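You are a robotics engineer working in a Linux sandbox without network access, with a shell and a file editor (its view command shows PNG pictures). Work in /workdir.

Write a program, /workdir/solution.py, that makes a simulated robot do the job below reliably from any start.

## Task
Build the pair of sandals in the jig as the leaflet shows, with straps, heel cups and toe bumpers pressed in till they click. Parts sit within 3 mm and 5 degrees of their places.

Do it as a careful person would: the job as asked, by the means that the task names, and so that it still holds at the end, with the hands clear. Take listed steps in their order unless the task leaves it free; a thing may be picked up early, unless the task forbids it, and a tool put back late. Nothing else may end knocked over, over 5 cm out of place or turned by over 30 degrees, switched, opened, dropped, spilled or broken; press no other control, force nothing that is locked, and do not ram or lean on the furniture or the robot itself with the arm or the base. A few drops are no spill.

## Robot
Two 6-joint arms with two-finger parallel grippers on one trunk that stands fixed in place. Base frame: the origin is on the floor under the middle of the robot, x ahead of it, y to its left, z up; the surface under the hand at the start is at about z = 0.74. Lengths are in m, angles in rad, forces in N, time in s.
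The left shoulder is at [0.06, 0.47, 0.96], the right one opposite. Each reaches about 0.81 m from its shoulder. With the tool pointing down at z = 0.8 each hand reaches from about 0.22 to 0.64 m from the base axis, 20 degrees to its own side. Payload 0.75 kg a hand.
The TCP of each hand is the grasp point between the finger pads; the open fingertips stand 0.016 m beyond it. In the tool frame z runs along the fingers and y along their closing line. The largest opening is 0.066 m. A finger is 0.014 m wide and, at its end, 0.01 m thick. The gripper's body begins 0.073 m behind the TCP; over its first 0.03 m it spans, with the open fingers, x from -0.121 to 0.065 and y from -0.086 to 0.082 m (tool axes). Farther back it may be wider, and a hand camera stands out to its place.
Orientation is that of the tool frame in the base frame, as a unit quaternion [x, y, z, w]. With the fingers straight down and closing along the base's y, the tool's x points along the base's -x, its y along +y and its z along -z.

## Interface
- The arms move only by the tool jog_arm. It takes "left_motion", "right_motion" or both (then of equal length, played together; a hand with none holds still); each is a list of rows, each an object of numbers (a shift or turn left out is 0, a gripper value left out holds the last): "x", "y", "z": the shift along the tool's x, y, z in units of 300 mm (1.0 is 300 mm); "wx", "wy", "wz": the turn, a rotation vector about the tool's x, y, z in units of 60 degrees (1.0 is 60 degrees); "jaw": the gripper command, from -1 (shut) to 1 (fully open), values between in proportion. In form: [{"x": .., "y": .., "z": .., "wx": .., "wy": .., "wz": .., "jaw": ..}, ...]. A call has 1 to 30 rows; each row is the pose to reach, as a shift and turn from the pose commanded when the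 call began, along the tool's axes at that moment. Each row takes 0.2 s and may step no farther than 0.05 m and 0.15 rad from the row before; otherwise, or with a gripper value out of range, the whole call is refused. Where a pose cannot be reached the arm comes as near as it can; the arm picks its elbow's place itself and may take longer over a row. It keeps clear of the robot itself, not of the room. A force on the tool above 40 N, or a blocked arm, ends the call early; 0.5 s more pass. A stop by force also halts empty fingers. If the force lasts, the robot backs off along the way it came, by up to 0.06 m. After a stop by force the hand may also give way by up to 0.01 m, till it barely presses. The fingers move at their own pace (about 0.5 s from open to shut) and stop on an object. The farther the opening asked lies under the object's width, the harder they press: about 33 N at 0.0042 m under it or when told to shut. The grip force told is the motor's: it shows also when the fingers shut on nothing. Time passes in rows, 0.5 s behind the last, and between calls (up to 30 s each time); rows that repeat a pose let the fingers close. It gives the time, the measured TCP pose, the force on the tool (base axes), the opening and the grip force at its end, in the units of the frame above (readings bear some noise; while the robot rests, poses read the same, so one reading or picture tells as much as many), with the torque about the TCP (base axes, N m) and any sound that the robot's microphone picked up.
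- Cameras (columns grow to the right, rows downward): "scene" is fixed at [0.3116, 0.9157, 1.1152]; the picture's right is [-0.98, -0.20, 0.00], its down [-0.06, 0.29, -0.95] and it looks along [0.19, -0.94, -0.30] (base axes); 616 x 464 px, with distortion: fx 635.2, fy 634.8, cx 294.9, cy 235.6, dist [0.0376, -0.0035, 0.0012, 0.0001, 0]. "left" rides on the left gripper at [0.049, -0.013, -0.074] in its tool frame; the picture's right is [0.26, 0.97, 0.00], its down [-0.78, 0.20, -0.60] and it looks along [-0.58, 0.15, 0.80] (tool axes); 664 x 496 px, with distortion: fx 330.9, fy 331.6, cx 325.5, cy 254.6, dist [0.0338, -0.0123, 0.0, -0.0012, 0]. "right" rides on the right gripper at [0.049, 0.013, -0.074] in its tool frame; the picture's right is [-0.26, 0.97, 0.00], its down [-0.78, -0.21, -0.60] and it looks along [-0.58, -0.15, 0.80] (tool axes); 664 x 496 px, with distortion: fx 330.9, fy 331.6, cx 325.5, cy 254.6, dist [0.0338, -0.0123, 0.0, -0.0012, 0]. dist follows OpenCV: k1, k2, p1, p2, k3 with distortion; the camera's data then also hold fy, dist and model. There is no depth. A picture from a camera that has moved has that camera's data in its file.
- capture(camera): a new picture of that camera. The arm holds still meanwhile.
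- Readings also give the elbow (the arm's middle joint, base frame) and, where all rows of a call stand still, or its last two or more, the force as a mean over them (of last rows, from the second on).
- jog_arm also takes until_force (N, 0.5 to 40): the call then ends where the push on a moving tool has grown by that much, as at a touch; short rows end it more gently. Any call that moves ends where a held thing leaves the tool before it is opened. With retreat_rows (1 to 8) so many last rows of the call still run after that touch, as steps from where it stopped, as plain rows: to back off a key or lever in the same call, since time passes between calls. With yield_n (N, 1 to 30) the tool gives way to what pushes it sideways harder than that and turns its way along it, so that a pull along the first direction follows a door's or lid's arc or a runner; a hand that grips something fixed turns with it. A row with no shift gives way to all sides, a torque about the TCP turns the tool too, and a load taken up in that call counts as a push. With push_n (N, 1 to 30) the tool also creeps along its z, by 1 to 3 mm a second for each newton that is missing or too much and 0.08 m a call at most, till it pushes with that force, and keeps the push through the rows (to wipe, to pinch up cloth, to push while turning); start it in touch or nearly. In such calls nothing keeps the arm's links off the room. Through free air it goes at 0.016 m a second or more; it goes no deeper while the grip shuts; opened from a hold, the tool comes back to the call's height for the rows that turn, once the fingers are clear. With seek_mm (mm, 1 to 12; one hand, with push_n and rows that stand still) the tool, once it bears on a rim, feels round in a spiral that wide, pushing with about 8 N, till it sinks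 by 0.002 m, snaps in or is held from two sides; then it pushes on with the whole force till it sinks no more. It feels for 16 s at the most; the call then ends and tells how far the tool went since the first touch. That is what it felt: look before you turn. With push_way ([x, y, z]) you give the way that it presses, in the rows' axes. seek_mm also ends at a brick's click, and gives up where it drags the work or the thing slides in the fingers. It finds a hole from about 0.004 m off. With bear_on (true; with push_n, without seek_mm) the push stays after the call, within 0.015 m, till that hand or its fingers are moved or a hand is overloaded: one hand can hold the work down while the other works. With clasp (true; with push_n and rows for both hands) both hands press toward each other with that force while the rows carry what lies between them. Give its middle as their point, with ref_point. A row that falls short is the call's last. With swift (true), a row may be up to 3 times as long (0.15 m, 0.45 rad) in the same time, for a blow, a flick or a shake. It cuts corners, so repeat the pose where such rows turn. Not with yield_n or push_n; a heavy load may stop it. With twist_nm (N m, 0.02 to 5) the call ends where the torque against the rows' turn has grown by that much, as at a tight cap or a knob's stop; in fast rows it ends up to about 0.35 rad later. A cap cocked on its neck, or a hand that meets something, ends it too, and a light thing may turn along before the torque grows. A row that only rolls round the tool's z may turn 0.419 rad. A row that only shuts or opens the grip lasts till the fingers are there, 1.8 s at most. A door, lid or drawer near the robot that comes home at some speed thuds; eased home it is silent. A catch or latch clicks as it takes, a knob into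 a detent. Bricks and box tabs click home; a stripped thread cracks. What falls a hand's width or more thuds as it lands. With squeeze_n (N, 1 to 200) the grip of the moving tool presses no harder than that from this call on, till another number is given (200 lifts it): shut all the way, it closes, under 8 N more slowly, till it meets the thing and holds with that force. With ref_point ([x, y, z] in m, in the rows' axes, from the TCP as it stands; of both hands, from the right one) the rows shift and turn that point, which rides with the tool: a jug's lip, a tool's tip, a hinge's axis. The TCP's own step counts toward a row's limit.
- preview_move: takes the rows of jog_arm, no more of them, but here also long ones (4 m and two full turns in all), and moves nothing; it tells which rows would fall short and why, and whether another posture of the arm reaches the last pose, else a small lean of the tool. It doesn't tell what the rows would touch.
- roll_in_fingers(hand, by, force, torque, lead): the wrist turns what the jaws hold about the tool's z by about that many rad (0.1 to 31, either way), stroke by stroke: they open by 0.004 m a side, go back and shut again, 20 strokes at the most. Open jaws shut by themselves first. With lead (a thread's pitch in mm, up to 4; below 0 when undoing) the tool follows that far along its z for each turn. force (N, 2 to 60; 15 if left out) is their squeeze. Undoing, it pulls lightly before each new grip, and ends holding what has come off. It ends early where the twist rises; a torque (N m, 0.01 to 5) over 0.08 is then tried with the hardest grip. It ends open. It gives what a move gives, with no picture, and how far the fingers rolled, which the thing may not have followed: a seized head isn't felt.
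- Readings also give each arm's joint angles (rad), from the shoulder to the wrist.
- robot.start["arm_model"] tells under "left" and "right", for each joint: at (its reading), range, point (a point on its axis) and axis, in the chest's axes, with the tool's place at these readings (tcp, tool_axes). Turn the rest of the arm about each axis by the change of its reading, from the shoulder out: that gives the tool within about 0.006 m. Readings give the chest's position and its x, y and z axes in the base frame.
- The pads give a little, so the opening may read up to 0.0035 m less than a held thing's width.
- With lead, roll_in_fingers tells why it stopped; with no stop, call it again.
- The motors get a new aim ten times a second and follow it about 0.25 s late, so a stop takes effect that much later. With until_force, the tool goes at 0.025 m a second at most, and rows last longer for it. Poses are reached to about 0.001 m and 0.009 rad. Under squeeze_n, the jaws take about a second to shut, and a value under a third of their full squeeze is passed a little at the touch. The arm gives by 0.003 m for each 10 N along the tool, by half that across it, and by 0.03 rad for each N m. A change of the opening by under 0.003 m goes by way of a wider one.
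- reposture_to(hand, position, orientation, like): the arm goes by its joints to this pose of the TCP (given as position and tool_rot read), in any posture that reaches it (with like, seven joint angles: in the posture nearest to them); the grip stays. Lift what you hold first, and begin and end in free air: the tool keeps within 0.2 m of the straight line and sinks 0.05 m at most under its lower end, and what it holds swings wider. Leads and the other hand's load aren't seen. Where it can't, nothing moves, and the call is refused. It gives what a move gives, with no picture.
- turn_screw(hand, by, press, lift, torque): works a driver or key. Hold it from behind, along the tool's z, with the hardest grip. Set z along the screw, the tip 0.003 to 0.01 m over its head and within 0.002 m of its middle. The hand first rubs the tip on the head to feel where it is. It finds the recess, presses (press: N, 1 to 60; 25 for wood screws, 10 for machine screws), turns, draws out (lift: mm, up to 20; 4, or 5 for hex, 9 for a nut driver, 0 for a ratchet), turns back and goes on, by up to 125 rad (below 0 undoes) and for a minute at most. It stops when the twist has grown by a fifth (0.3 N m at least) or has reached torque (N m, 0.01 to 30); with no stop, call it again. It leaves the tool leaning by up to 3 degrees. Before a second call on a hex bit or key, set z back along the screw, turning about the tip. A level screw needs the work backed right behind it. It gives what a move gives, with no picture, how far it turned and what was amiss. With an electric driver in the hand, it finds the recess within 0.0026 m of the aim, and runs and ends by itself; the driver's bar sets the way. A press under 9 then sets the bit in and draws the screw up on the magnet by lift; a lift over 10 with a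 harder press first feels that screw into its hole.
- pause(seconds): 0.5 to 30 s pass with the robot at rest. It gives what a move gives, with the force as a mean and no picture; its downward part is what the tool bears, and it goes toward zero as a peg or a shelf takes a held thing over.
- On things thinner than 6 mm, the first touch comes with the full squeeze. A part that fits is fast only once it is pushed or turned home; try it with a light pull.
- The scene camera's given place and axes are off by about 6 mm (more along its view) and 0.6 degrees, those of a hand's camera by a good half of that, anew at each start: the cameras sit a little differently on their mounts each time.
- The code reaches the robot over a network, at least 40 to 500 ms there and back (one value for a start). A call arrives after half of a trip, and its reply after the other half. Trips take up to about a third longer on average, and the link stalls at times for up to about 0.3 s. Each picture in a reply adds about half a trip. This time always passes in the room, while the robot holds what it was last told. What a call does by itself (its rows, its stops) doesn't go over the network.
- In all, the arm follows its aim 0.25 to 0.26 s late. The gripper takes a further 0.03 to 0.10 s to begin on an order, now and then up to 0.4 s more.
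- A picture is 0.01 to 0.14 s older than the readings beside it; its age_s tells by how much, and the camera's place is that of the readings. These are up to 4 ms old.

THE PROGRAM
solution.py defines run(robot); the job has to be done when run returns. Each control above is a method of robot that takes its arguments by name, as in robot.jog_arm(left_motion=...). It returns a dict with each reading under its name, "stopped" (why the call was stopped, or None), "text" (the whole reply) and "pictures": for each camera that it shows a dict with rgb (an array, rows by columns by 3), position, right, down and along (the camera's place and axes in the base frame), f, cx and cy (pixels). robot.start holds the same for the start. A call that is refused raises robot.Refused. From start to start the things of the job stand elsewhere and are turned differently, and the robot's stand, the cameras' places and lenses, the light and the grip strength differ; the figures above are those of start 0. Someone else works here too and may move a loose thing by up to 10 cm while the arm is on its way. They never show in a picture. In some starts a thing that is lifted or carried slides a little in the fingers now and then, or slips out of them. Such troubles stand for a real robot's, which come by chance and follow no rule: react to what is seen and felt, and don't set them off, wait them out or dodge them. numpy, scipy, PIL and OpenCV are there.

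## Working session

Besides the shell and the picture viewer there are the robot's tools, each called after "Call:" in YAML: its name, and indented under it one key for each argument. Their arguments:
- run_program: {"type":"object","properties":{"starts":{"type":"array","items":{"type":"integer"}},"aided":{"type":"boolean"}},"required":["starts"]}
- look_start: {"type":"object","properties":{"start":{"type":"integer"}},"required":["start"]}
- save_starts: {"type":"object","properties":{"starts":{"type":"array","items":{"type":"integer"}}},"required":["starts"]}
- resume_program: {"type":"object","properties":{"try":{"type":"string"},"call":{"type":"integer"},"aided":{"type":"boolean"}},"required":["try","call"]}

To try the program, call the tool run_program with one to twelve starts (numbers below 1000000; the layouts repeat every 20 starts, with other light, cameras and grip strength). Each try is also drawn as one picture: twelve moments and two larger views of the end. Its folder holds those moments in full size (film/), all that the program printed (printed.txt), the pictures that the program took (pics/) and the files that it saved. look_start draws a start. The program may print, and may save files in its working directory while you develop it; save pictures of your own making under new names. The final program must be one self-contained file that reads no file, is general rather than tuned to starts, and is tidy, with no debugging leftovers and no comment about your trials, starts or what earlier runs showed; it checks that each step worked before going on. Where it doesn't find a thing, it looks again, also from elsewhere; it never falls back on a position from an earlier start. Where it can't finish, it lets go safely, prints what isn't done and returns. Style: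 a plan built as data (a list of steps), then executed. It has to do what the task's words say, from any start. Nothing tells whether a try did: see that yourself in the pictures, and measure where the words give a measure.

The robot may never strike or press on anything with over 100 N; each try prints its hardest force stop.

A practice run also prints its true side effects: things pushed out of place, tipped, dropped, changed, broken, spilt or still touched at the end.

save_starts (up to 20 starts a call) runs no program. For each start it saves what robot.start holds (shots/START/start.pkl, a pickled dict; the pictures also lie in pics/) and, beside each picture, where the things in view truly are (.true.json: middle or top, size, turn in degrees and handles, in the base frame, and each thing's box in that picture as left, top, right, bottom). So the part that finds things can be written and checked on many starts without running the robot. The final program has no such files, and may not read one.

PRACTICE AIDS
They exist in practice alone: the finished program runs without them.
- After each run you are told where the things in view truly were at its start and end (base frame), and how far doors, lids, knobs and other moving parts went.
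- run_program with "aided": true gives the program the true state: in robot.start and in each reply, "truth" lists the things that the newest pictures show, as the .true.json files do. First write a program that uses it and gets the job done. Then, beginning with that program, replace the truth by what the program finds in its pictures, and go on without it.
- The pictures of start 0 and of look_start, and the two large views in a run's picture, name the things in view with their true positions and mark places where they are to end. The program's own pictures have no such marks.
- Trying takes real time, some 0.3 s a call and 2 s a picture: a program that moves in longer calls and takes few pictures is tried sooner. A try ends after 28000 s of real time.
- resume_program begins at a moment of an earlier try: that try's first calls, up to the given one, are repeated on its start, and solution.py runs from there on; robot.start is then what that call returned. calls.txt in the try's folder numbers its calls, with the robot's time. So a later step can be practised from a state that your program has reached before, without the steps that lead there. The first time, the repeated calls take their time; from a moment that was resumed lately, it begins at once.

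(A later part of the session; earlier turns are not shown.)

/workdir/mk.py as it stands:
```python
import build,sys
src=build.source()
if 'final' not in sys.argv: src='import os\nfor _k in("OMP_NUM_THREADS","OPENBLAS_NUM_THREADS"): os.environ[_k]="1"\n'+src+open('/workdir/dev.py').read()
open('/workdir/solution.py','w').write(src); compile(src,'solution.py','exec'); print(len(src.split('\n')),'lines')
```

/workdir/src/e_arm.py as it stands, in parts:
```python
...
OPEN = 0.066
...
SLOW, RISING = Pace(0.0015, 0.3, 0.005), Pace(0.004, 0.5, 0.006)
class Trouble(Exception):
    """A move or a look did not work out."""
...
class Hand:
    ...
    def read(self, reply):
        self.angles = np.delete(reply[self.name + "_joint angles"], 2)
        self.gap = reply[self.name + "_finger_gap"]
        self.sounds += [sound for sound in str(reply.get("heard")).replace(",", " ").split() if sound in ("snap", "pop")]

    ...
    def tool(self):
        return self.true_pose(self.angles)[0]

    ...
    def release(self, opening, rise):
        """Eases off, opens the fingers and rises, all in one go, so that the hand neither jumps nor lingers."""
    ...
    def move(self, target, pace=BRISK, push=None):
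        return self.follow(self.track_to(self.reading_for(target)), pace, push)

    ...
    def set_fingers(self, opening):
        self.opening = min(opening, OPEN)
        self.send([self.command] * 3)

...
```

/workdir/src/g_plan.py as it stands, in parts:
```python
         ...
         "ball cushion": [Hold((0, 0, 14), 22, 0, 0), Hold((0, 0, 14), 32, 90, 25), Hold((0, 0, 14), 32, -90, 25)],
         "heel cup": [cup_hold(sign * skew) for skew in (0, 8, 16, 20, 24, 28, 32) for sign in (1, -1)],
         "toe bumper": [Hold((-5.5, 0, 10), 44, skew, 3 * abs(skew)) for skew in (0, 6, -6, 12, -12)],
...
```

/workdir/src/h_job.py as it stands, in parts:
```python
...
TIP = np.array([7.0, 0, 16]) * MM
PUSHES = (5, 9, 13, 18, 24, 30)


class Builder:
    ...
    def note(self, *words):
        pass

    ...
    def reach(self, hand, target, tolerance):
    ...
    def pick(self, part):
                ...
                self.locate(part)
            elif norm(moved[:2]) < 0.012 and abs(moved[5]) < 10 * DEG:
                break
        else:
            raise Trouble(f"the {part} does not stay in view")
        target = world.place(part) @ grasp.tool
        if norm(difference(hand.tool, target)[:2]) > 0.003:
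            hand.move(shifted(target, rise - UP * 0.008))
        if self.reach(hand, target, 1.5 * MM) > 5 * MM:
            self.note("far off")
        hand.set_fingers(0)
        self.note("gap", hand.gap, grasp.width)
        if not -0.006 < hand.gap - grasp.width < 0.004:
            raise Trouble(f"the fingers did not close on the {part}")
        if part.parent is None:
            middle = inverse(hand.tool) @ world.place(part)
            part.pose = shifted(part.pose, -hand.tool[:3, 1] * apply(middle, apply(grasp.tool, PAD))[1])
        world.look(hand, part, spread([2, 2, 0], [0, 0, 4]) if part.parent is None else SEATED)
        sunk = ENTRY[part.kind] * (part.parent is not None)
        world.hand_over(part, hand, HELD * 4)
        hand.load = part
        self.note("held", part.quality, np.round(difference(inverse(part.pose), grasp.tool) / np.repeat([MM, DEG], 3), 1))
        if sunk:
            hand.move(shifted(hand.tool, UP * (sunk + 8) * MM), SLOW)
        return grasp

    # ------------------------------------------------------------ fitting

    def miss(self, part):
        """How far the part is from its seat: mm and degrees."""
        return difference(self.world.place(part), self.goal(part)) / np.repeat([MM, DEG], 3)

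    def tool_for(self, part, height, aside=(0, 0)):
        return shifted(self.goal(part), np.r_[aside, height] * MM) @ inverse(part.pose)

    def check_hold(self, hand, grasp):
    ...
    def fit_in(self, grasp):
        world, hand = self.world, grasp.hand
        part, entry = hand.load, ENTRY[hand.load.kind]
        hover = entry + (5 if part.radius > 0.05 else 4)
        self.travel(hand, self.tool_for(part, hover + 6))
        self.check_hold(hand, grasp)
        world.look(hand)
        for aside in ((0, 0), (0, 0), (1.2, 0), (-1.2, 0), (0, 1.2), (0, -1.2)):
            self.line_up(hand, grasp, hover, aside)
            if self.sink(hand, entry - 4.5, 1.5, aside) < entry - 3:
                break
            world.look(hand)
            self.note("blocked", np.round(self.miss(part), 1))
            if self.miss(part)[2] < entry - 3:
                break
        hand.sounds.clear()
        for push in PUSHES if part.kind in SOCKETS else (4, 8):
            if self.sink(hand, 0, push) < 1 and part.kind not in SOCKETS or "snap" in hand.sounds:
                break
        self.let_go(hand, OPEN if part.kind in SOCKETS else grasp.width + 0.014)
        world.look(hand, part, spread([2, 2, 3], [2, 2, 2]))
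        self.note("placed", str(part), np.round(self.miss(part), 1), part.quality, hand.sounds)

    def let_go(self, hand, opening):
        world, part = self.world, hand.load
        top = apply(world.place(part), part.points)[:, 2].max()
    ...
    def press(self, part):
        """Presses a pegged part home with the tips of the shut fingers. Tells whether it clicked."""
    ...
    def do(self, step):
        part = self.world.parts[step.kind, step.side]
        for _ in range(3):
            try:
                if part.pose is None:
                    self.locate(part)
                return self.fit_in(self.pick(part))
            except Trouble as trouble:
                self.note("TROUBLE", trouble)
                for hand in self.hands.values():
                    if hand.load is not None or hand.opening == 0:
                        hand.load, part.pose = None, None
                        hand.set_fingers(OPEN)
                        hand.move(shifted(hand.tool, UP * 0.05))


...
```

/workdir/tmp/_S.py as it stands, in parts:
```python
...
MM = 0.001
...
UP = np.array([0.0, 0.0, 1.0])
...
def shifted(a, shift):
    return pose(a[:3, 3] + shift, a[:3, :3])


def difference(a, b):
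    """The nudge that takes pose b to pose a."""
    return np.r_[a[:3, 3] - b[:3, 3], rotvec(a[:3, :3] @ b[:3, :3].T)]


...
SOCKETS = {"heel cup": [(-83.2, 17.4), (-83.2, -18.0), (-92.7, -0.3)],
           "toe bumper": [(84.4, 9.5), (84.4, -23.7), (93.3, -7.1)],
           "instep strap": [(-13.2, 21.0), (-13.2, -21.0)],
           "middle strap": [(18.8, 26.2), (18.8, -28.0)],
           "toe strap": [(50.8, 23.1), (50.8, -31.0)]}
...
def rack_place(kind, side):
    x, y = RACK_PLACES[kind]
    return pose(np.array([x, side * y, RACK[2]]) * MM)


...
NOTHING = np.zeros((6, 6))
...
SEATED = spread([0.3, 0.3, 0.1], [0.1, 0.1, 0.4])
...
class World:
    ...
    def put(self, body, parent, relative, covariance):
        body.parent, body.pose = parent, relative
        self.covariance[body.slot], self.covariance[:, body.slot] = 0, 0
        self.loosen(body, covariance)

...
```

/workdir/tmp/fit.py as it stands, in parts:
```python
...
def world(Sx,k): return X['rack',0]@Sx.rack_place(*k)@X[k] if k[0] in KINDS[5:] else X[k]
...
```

```bash
cd /workdir && cat src/d_picture.py; cat build.py; cat params.json | head -50
```

```text
# ---------------------------------------------------------------- pictures

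HUES = {"red": (357, 11, 0.50, 1.1), "orange": (26, 11, 0.72, 1.1), "cork": (30, 12, 0.33, 0.74),
        "brown": (28, 12, 0.45, 0.90), "yellow": (49, 10, 0.55, 1.1), "green": (140, 27, 0.17, 0.75),
        "teal": (183, 14, 0.45, 1.1), "blue": (214, 13, 0.55, 1.1), "purple": (268, 20, 0.35, 1.1),
        "pink": (335, 15, 0.20, 0.62)}
FINGER = @finger@
Contour = namedtuple("Contour", "point pixel across colour rim doubt")


def ramp(value, zero, one):
    return np.clip((value - zero) / (one - zero), 0, 1)


def sample(image, pixels):
    pixels = pixels.astype(np.float32)
    return cv2.remap(image, pixels[..., 0], pixels[..., 1], cv2.INTER_LINEAR, borderMode=cv2.BORDER_REPLICATE)


def white_balance(rgb):
    """Gains that make the bench, the commonest nearly grey surface, grey."""
    pixels = rgb[::3, ::3].reshape(-1, 3).astype(float)
    pixels = pixels[(pixels.min(1) > 70) & (pixels.max(1) < 245)]
    gains = np.ones(3)
    for limit in (0.25, 0.12, 0.06):
        balanced = pixels * gains
        grey = pixels[np.ptp(balanced, axis=1) < limit * balanced.max(1)]
        if len(grey) > 100:
            gains = 1 / np.median(grey / grey.mean(1, keepdims=True), 0)
    return gains


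def finger_points(gap, side):
    """Corners of one finger in the tool frame: tip (2), outer edge, inner edge, knuckle (2)."""
    return (np.array(FINGER) * MM + [0, gap / 2, 0]) * [1, side, 1]


class Picture:
    def __init__(self, shot, gains):
        self.focus = np.array([shot["f"], shot.get("fy", shot["f"])])
        self.centre = np.array([shot["cx"], shot["cy"]])
        self.distortion = np.array(shot.get("dist", np.zeros(5)), float)
        self.rgb = cv2.GaussianBlur(np.float32(shot["rgb"] * gains), (0, 0), 0.6)
        self.size = np.array(self.rgb.shape[1::-1])
        self.hue, self.saturation, self.value = cv2.split(cv2.cvtColor(self.rgb, cv2.COLOR_RGB2HSV))
        light = self.rgb @ np.float32([0.3, 0.55, 0.15])
        self.channels = np.dstack([light, self.rgb[..., 0] - light, self.rgb[..., 2] - light])
        self.seen = set()
        self.unmask()

    def unmask(self):
        self.clear, self.maps = np.ones(self.hue.shape, np.float32), {}

    def project(self, points):
        """Pixels of points in the camera's frame."""
        flat = points[..., :2] / np.maximum(points[..., 2:], 1e-3)
        flat = flat / np.maximum(1, np.linalg.norm(flat, axis=-1, keepdims=True) / 2.2)
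        k1, k2, p1, p2, k3 = self.distortion
        x, y = flat[..., 0], flat[..., 1]
        r = np.minimum(x * x + y * y, 2.0)
        skew = np.stack([2 * p1 * x * y + p2 * (r + 2 * x * x), p1 * (r + 2 * y * y) + 2 * p2 * x * y], -1)
        return (flat * (1 + r * (k1 + r * (k2 + r * k3)))[..., None] + skew) * self.focus + self.centre

    def slopes(self, points):
        """How the pixels of points change with the points: n x 2 x 3."""
        out = np.zeros((len(points), 2, 3))
        out[:, 0, 0] = out[:, 1, 1] = 1
        out[:, :, 2] = -points[:, :2] / points[:, 2:]
        return out * self.focus[:, None] / points[:, 2:, None]

    def rays(self, pixels):
        flat = (np.reshape(pixels, (-1, 2)) - self.centre) / self.focus
        flat = cv2.undistortPoints(flat[:, None], np.eye(3), self.distortion)[:, 0]
        return np.c_[flat, np.ones(len(flat))]

    def mask_fingers(self, mount, gap):
        covered = np.zeros(self.clear.shape, np.uint8)
        for side in (1, -1):
            corners = apply(inverse(mount), finger_points(gap, side))
            for chosen in ((0, 1, 2, 3), (1, 3, 4, 5)):
                ends = corners[list(chosen)]
                points = np.concatenate([np.linspace(a, b, 12) for a, b in itertools.combinations(ends, 2)])
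                cv2.fillConvexPoly(covered, cv2.convexHull(np.int32(self.project(points))), 1)
        self.clear = np.float32(1 - cv2.dilate(covered, np.ones((7, 7), np.uint8)))
        self.clear[[0, 1, -2, -1]] = self.clear[:, [0, 1, -2, -1]] = 0
        self.maps = {}

    def likeness(self, colour, blur=0):
        """Per pixel, from 0 to 1, how well it matches a colour."""
        if (colour, blur) not in self.maps:
            self.maps[colour, blur] = self.blurred(self.likeness(colour), blur) if blur else self.match(colour)
        return self.maps[colour, blur]

    def blurred(self, image, blur):
        weight = cv2.GaussianBlur(self.clear, (0, 0), blur)
        return cv2.GaussianBlur(image * self.clear, (0, 0), blur) / np.maximum(weight, 0.05)

    def match(self, colour):
        if colour in HUES:
            hue, spread, least, most = HUES[colour]
            off = abs((self.hue - hue + 180) % 360 - 180)
            return (ramp(off, 1.4 * spread, 0.8 * spread) * ramp(self.saturation, least - 0.08, least + 0.04)
                    * ramp(self.saturation, most + 0.08, most - 0.02) * ramp(self.value, 12, 30))
        grey = (self.saturation < 0.15) & (self.clear > 0) & (self.value > 70)
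        bench = np.median(self.value[grey]) if grey.sum() > 500 else 150
        if colour == "black":
            return ramp(self.value, 0.55 * bench, 0.38 * bench) * ramp(self.saturation, 0.45, 0.3)
        pale = ramp(self.saturation, 0.3, 0.17) * ramp(self.value, 40, 65)
        return pale * (ramp(self.value, 0.9 * bench, min(1.3 * bench, 250)) * 0.6 + 0.4) if colour == "white" else pale

    def contour(self, body, bodies, views, spacing=4.0):
        """The edge points of a body that can be seen; views holds each body's pose in the camera's frame."""
        view = views[body]
        eye = inverse(view)[:3, 3]
        distance = max(norm(np.clip(eye, *body.box) - eye), 0.06)
        edges = body.edges(eye, min(spacing * distance / self.focus[0] / MM, 4.0))
        points = apply(view, edges.point)
        pixels = self.project(points)
        keep = np.flatnonzero((points[:, 2] > 0.02) & np.all((pixels > 3) & (pixels < self.size - 4), 1))
        keep = keep[self.clear[pixels[keep, 1].astype(int), pixels[keep, 0].astype(int)] > 0]
        for other in bodies:
            back = inverse(views[other])
            if len(keep) and self.may_hide(other, views[other], points[keep]):
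                keep = keep[~other.hides(back[:3, 3], apply(back, points[keep]))]
        slopes = self.slopes(points[keep])
        along, outward = (np.einsum("nij,nj->ni", slopes, v[keep] @ view[:3, :3].T) for v in (edges.tangent, edges.normal))
        across = unit(along[:, ::-1] * [1, -1])
        across *= np.where(np.sum(across * outward, 1) < 0, -1, 1)[:, None]
        doubt = np.hypot(0.35, edges.doubt[keep] * self.focus[0] / points[keep, 2])
        return Contour(edges.point[keep], pixels[keep], across, edges.colour[keep], edges.rim[keep], doubt)

    @staticmethod
    def may_hide(body, view, points):
        middle = apply(view, body.middle)
        along = np.clip(points @ middle / np.sum(points * points, 1), 0, 1)
        return np.linalg.norm(along[:, None] * points - middle, axis=1).min() < body.radius

    def find_edges(self, contour, reach):
        """How far (px) along its normal each contour point meets a fitting edge, and how clear that is (0: none)."""
        count = len(contour.pixel)
        if not count:
            return np.zeros(0), np.zeros(0)
        steps = np.arange(-2 * int(reach) - 7, 2 * int(reach) + 8) / 2
        pixels = contour.pixel[:, None] + steps[:, None] * contour.across[:, None]
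        profile, clear = sample(self.channels, pixels), sample(self.clear, pixels)
        own = np.zeros(clear.shape, np.float32)
        for colour in set(contour.colour):
            chosen = contour.colour == colour
            own[chosen] = sample(self.likeness(colour), pixels[chosen])

        def at(values, offset):
            return values[:, 6 + offset:values.shape[1] - 6 + offset]

        change = at(profile, -2) - at(profile, 2)
        tint = np.linalg.norm(change * np.float32([0.5, 1.3, 1.3]), axis=2)
        white, black, peg = (contour.colour[:, None] == colour for colour in ("white", "black", "peg"))
        by_light = white | black | contour.rim[:, None]
        strength = np.where(by_light, np.where(black, -1, 1) * change[..., 0], tint)
        inside, outside = (at(own, -4) + at(own, -6)) / 2, np.minimum(at(own, 4), at(own, 6))
        score = np.sqrt(np.maximum(strength, 0)) * inside * np.where(by_light, 1, 1 - np.where(peg, 0.7, 0.9) * outside)
        score *= (at(clear, -3) > 0.99) & (at(clear, 3) > 0.99) & (strength > 7)
        peak = (strength[:, 1:-1] >= strength[:, :-2]) & (strength[:, 1:-1] > strength[:, 2:])
        places, score = steps[7:-7], score[:, 1:-1] * peak
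        best = np.argmax(score * np.exp(-(places / reach) ** 2), 1)
        rows = np.arange(count)
        before, top, after = (strength[rows, best + k] for k in range(3))
        fine = 0.25 * (before - after) / np.minimum(before - 2 * top + after, -1e-3)
        return places[best] + np.clip(fine, -0.25, 0.25), ramp(score[rows, best], 0.8, 4.0)

    def agreement(self, contour, pixels, blur):
        """For many placings of a contour (m x n x 2), how far its colours lie inside it rather than outside."""
        total = np.zeros(len(pixels))
        for colour in set(contour.colour) - {"peg", "brown"}:
            chosen = contour.colour == colour
            step, at = blur * contour.across[chosen], pixels[:, chosen]
            image = self.likeness(colour, blur * 0.7)
            total += np.sum((sample(image, at - step) - sample(image, at + step)) * sample(self.clear, at), 1)
        return total


import glob,sys,types
sys.path.insert(0,'/workdir')
import params
def source(upto='z',P=None,nd=2):
    return params.fill(''.join(open(f).read() for f in sorted(glob.glob('/workdir/src/*.py')) if f.split('/')[-1][0]<=upto),P or params.P,nd)
def load(upto='z',P=None):
    m=types.ModuleType('S'); src=source(upto,P,6); open('/workdir/tmp/_S.py','w').write(src); exec(compile(src,'/workdir/tmp/_S.py','exec'),m.__dict__); return m
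{"sole": [[-100.8840860475977, -0.12158734729561219], [-97.96576131371778, 10.719324175699068], [-90.61113349144472, 18.903852270853044], [-79.81839993384081, 23.545680354283686], [-66.00313726121173, 25.538676592350214], [-50.02230758197201, 25.661897726459426], [-34.942428538440446, 25.506313647237125], [-19.921090436234234, 26.84843685169085], [-4.814911833234285, 29.281542397365005], [8.118289578196132, 31.80492834824059], [19.994299196563496, 33.00017770212558], [34.94894033705866, 32.04766109556793], [50.00404188852094, 30.168077017998534], [64.9700812636985, 25.49573728054918], [79.82034320938506, 18.847687613208763], [91.70911684796347, 10.57016727661361], [99.13669688084632, 0.5819920367585126], [102.17400133874624, -9.102712437039624], [99.0420037273198, -20.242241681639584], [90.34510754171554, -29.05188323203878], [78.12726335412383, -33.96593048869053], [62.93792868380558, -36.71248737781682], [47.95389829242293, -37.79021286332025], [33.087929928955276, -36.59926977882181], [18.141934509125548, -34.636776213120385], [5.047810093809483, -30.54841439493183], [-9.93167054952078, -28.084656105448108], [-27.976693498238905, -26.22261956068781], [-46.84965256558623, -24.93224588455377], [-64.93614340062275, -26.023279519229344], [-79.73920477855893, -23.990083101013422], [-90.56369911481718, -19.481001976601032], [-97.91629552616521, -11.173641205638571]], "heel": [-64.1564159155239, -0.20797674253060291], "shank": [-15.204369846246445, -0.0010335874494229857], "ball": [36.796010799686336, -2.58931845873107], "ballr": 10.319775574123838, "cuph": [[-83.2, 17.4], [-83.2, -18.0], [-92.7, -0.3]], "bumh": [[84.4, 9.5], [84.4, -23.7], [93.3, -7.1]], "insh": [[-13.2, 21.0], [-13.2, -21.0]], "midh": [[18.8, 26.2], [18.8, -28.0]], "toeh": [[50.8, 23.1], [50.8, -31.0]], "hole":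 6.350737640691622, "tread": 5.0, "solebev": 0.01, "bedbev": 0.09557801081096144, "nest": [-0.9235907626122555, 62.240328496376215], "plate": [243.91172177048054, 235.9090104865739, 5.364324007565106], "plater": 8.12467705775228, "ribgap": 0.8942118498864036, "ribw": 9.072857044713272, "ribh": 7.074908594558574, "ribbev": 1.7476888071759513, "ribends": [-59.40405777200667, 53.02871227479278], "rack": [840.7012044435513, 39.35215136097961, 22.789951746909583], "rackr": 4.0, "rackbev": 0.6, "slots": [43.091864676348116, 126.18181688178676, 209.2385934930596, 292.31133974337695, 375.6515977712581], "cupx": -1.249898228369729, "bumx": -0.38271946672162915, "peg": 17.529344471280336, "pegd": 5.595997585969995, "pegbev": 1.4172023948796404, "cup": [[7.883250868102567, 19.740538274261585], [-0.6937463047893815, 13.105403448439079], [-4.221082069332453, 6.511290509144581], [-5.127704120017951, 0]], "cupw": 5.960062367528985, "cuptop": 33.59508214395128, "cupbev": 1.9745199973490957, "bum": [[-5.529562791168233, 18.41422822502895], [1.3175064381288437, 13.474678984840713], [5.120543390019718, 7.435317239541394], [6.584460428239337, 0]], "bumw": 5.848001788730983, "bumtop": 17.78096891428645, "bumbev": 1.2, "ins": [[21.560903238953667, 0.0], [20.94116081254448, 14.570990144567377], [19.229090210185703, 27.652367246594665], [14.149640778680975, 39.17520992344383], [8.24278134549065, 43.544557358087694], [0.0, 44.41944305023953]], "mid": [[27.65577059873685, 0], [26.85622764243809, 12.521881703150022], [24.190216772504748, 22.926904766383892], [18.854258181357114, 30.059853270781385], [9.541835951661417, 34.099689438770795], [0, 34.80736589169652]], "toe": [[27.81903829480002, 0], [26.79362684585451, 9.860800441726873], [24.850069607561018, 15.955961601907198], [18.358045369245264,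 22.416732574155933], [11.161649237167651, 24.773667688326277], [0, 25.481551952592422]], "strapw": [6.614795421660084, 4.787403526698979], "strapbev": 1.1333591104811829, "cushbev": 1.3468711106485465, "shankbev": 1.266716216184134, "shankr": 1.0, "finger": [[8.9, 0.47, 16.5], [-1.0, 0.02, 15.3], [19.2, 25.2, -37], [-26.1, 6.9, -55], [24, 5, -48], [24, 75, -48]], "clear": 0.8239734572483017}
```

```bash
cd /workdir && cat tmp/exp6.py; cat mkexp.py; cat tmp/rec.py tmp/pics.py; ls runs; df -h . | tail -1; du -sh runs
```

```text
def run(robot):
    b = Builder(robot)
    b.survey()
    w, hand = b.world, b.hands[-1]
    part = w.parts["heel cup", 1]
    b.park(b.hands[1])
    b.base_of = lambda p: w.rack
    b.goal = lambda p: w.place(w.rack) @ rack_place(p.kind, p.side)
    pinch = Hold((4.0, 16.6, 33.0), 7, 42, 0)
    for hold, tilts, squeeze in ((pinch, (46, 49, 52, 55), 10), (cup_hold(24), (58, 61), 8), (cup_hold(32), (58, 61), 8), (pinch, (46, 49, 52, 55), 200), (cup_hold(38), (58, 61), 8)):
        tools = [pose(np.array(hold.contact) * MM, attitude(hold.heading * DEG, t * DEG)) @ pose(-PAD) for t in tilts]
        tool = min(tools, key=lambda t: hand.strain(w.place(part) @ t, 0.03))
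        hand.opening, hand.squeeze = hold.width * MM + 0.011, 200
        b.travel(hand, shifted(w.place(part) @ tool, UP * 0.035))
        hand.move(shifted(w.place(part) @ tool, UP * 0.025))
        w.look(hand, part, SEATED)
        if (part.quality or 0) < 0.5: return
        hand.approach(shifted(w.place(part) @ tool, UP * 0.018))
        b.reach(hand, w.place(part) @ tool, 2.5 * MM)
        hand.squeeze = squeeze
        hand.set_fingers(0)
        w.look(hand, part, SEATED)
        start = hand.tool
        f = lambda: (w.robot.last["right_contact_force"], w.robot.last["right_finger_force"], hand.gap)
        b.note("TEST", hold.heading, round(np.arccos(-tool[2, 2]) / DEG), squeeze, round(hand.angles[1], 3), f(), part.quality)
        w.hand_over(part, hand, HELD * 4)
        hand.load, first = part, part.pose.copy()
        hand.move(shifted(start, UP * 27 * MM), SLOW)
        b.note("   up", np.round(difference(hand.tool, start)[:3] / MM, 1), f())
        for force in (squeeze, squeeze, 15, 200, 200, 12):
            hand.squeeze = force
            hand.send([hand.command] * 12)
            g = f()
            w.look(hand)
            b.note("   cup", force, g[1:], part.quality, np.round(difference(hand.tool @ part.pose, hand.tool @ first) / np.repeat([MM, DEG], 3), 1))
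            if hand.gap < hold.width * MM - 0.005: return
        grasp = Grasp(0, hand, None, tool, hold.width * MM)
        for _ in range(4):
            b.line_up(hand, grasp, 21, (0, 0))
            if b.sink(hand, 12, 1.0) < 14.5: break
        b.sink(hand, 1.5, 0.0)
        b.let_go(hand, hold.width * MM + 0.011)
        w.put(part, w.rack, rack_place(part.kind, 1), SEATED)
import build,sys
src='import os\nfor _k in("OMP_NUM_THREADS","OPENBLAS_NUM_THREADS"): os.environ[_k]="1"\n'+build.source()+open(sys.argv[1]).read()+open('/workdir/dev.py').read()
open('/workdir/solution.py','w').write(src); compile(src,'solution.py','exec')
import pickle,cv2,numpy as np
def load(d,pics=False):
    out=[]
    with open(f'/workdir/runs/{d}/rec.pkl','rb') as f:
        while True:
            try: n,kw,r=pickle.load(f)
            except (EOFError,pickle.UnpicklingError): break
            out.append((n,kw,r))
    return out
def shot(r,c=None):
    c=c or list(r['pictures'])[0]
    p=r['pictures'][c]; return dict(p,rgb=cv2.imdecode(p['rgb'],1))
import sys; sys.path[:0]=['/workdir/tmp']
import rec,cv2,numpy as np
# usage: pics.py out.png cols scale run:call run:call ...
ims=[]; cache={}
for a in sys.argv[4:]:
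    d,c=a.split(':')
    if d not in cache: cache[d]=rec.load(d)
    im=rec.shot(cache[d][int(c)][2])['rgb'][...,::-1].copy(); s=float(sys.argv[3])
    im=cv2.resize(im,(int(664*s),int(496*s)),interpolation=cv2.INTER_AREA); cv2.putText(im,a,(4,14),0,.45,(0,255,255),1); ims.append(im)
n=int(sys.argv[2]); ims+=[ims[0]*0]*(-len(ims)%n)
cv2.imwrite(sys.argv[1],np.vstack([np.hstack(ims[i:i+n]) for i in range(0,len(ims),n)]))
002_start0
003_start0
004_start0
005_start1
005_start2
006_start1
006_start2
007_start0
007_start1
007_start2
008_start1
009_start1
010_start0
010_start1
010_start2
010_start3
011_start0
011_start1
011_start2
011_start3
012_start0
013_start2
013_start3
014_start2
014_start3
015_start0
015_start3
016_start0
016_start3
017_start0
017_start3
/dev/vda        252G  3.4G   78G   5% /
1.9G	runs
```

View /workdir/start0/pics/000_scene.png

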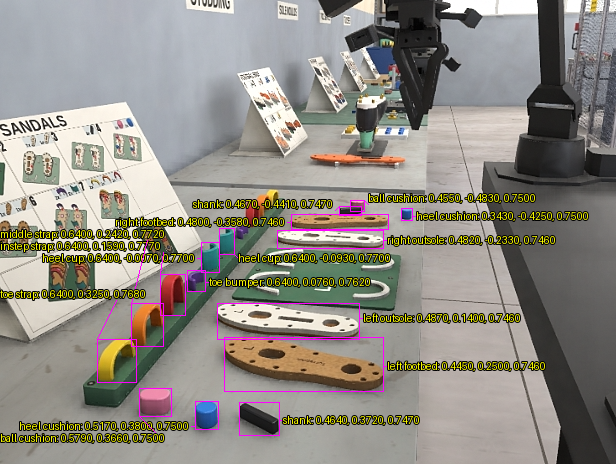

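```bash
cd /workdir && export OMP_NUM_THREADS=1 && cp -r src /tmp/src_bak_1 && python - <<'EOF'
import re
p='src/g_plan.py'; s=open(p).read()
s=s.replace("for skew in (0, 8, 16, 20, 24, 28, 32) for sign","for skew in (0, 8, 16, 20, 24) for sign")
open(p,'w').write(s)
p='src/h_job.py'; s=open(p).read()
s=s.replace("""        if self.reach(hand, target, 1.5 * MM) > 5 * MM:
            self.note("far off")
        hand.set_fingers(0)
""","""        if self.reach(hand, target, 1.5 * MM) > 5 * MM:
            hand.release(hand.opening, 0.03)
            raise Trouble(f"the hand did not get to the {part}")
        hand.squeeze = LIGHT if part.kind in SOCKETS else FULL
        hand.set_fingers(0)
""")
s=s.replace("""        if sunk:
            hand.move(shifted(hand.tool, UP * (sunk + 8) * MM), SLOW)
        return grasp
""","""        if sunk:
            start = hand.tool
            hand.move(shifted(start, UP * (sunk + 8) * MM), SLOW)
            self.note("drawn", np.round(difference(hand.tool, start)[:3] / MM, 1), hand.gap)
            if hand.tool[2, 3] - start[2, 3] < sunk * MM:
                hand.move(start, SLOW)
                hand.load = None
                world.put(part, world.rack, rack_place(part.kind, part.side), SEATED)
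                hand.release(grasp.width + 0.014, 0.04)
                raise Trouble(f"the {part} jammed in the rack")
        hand.squeeze = FULL
        return grasp
""")
s=s.replace("PUSHES = (5, 9, 13, 18, 24, 30)","PUSHES = (5, 9, 13, 18, 24, 30)\nLIGHT, FULL = 8, 200")
s=s.replace("""        self.note("placed", str(part), np.round(self.miss(part), 1), part.quality, hand.sounds)
""","""        self.note("placed", str(part), np.round(self.miss(part), 1), part.quality, hand.sounds)
        if part.kind in SOCKETS and hand.sounds != ["snap"]:
            self.press(part)
""")
s=s.replace("""                    if hand.load is not None or hand.opening == 0:
                        hand.load, part.pose = None, None
                        hand.set_fingers(OPEN)
                        hand.move(shifted(hand.tool, UP * 0.05))
""","""                    hand.squeeze = FULL
                    if hand.load is not None or hand.opening == 0:
                        hand.load = None
                        self.world.put(part, None, None, NOTHING)
                        hand.set_fingers(OPEN)
                        hand.move(shifted(hand.tool, UP * 0.05))
""")
open(p,'w').write(s)
EOF
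python mk.py
```

```text
1563 lines
```

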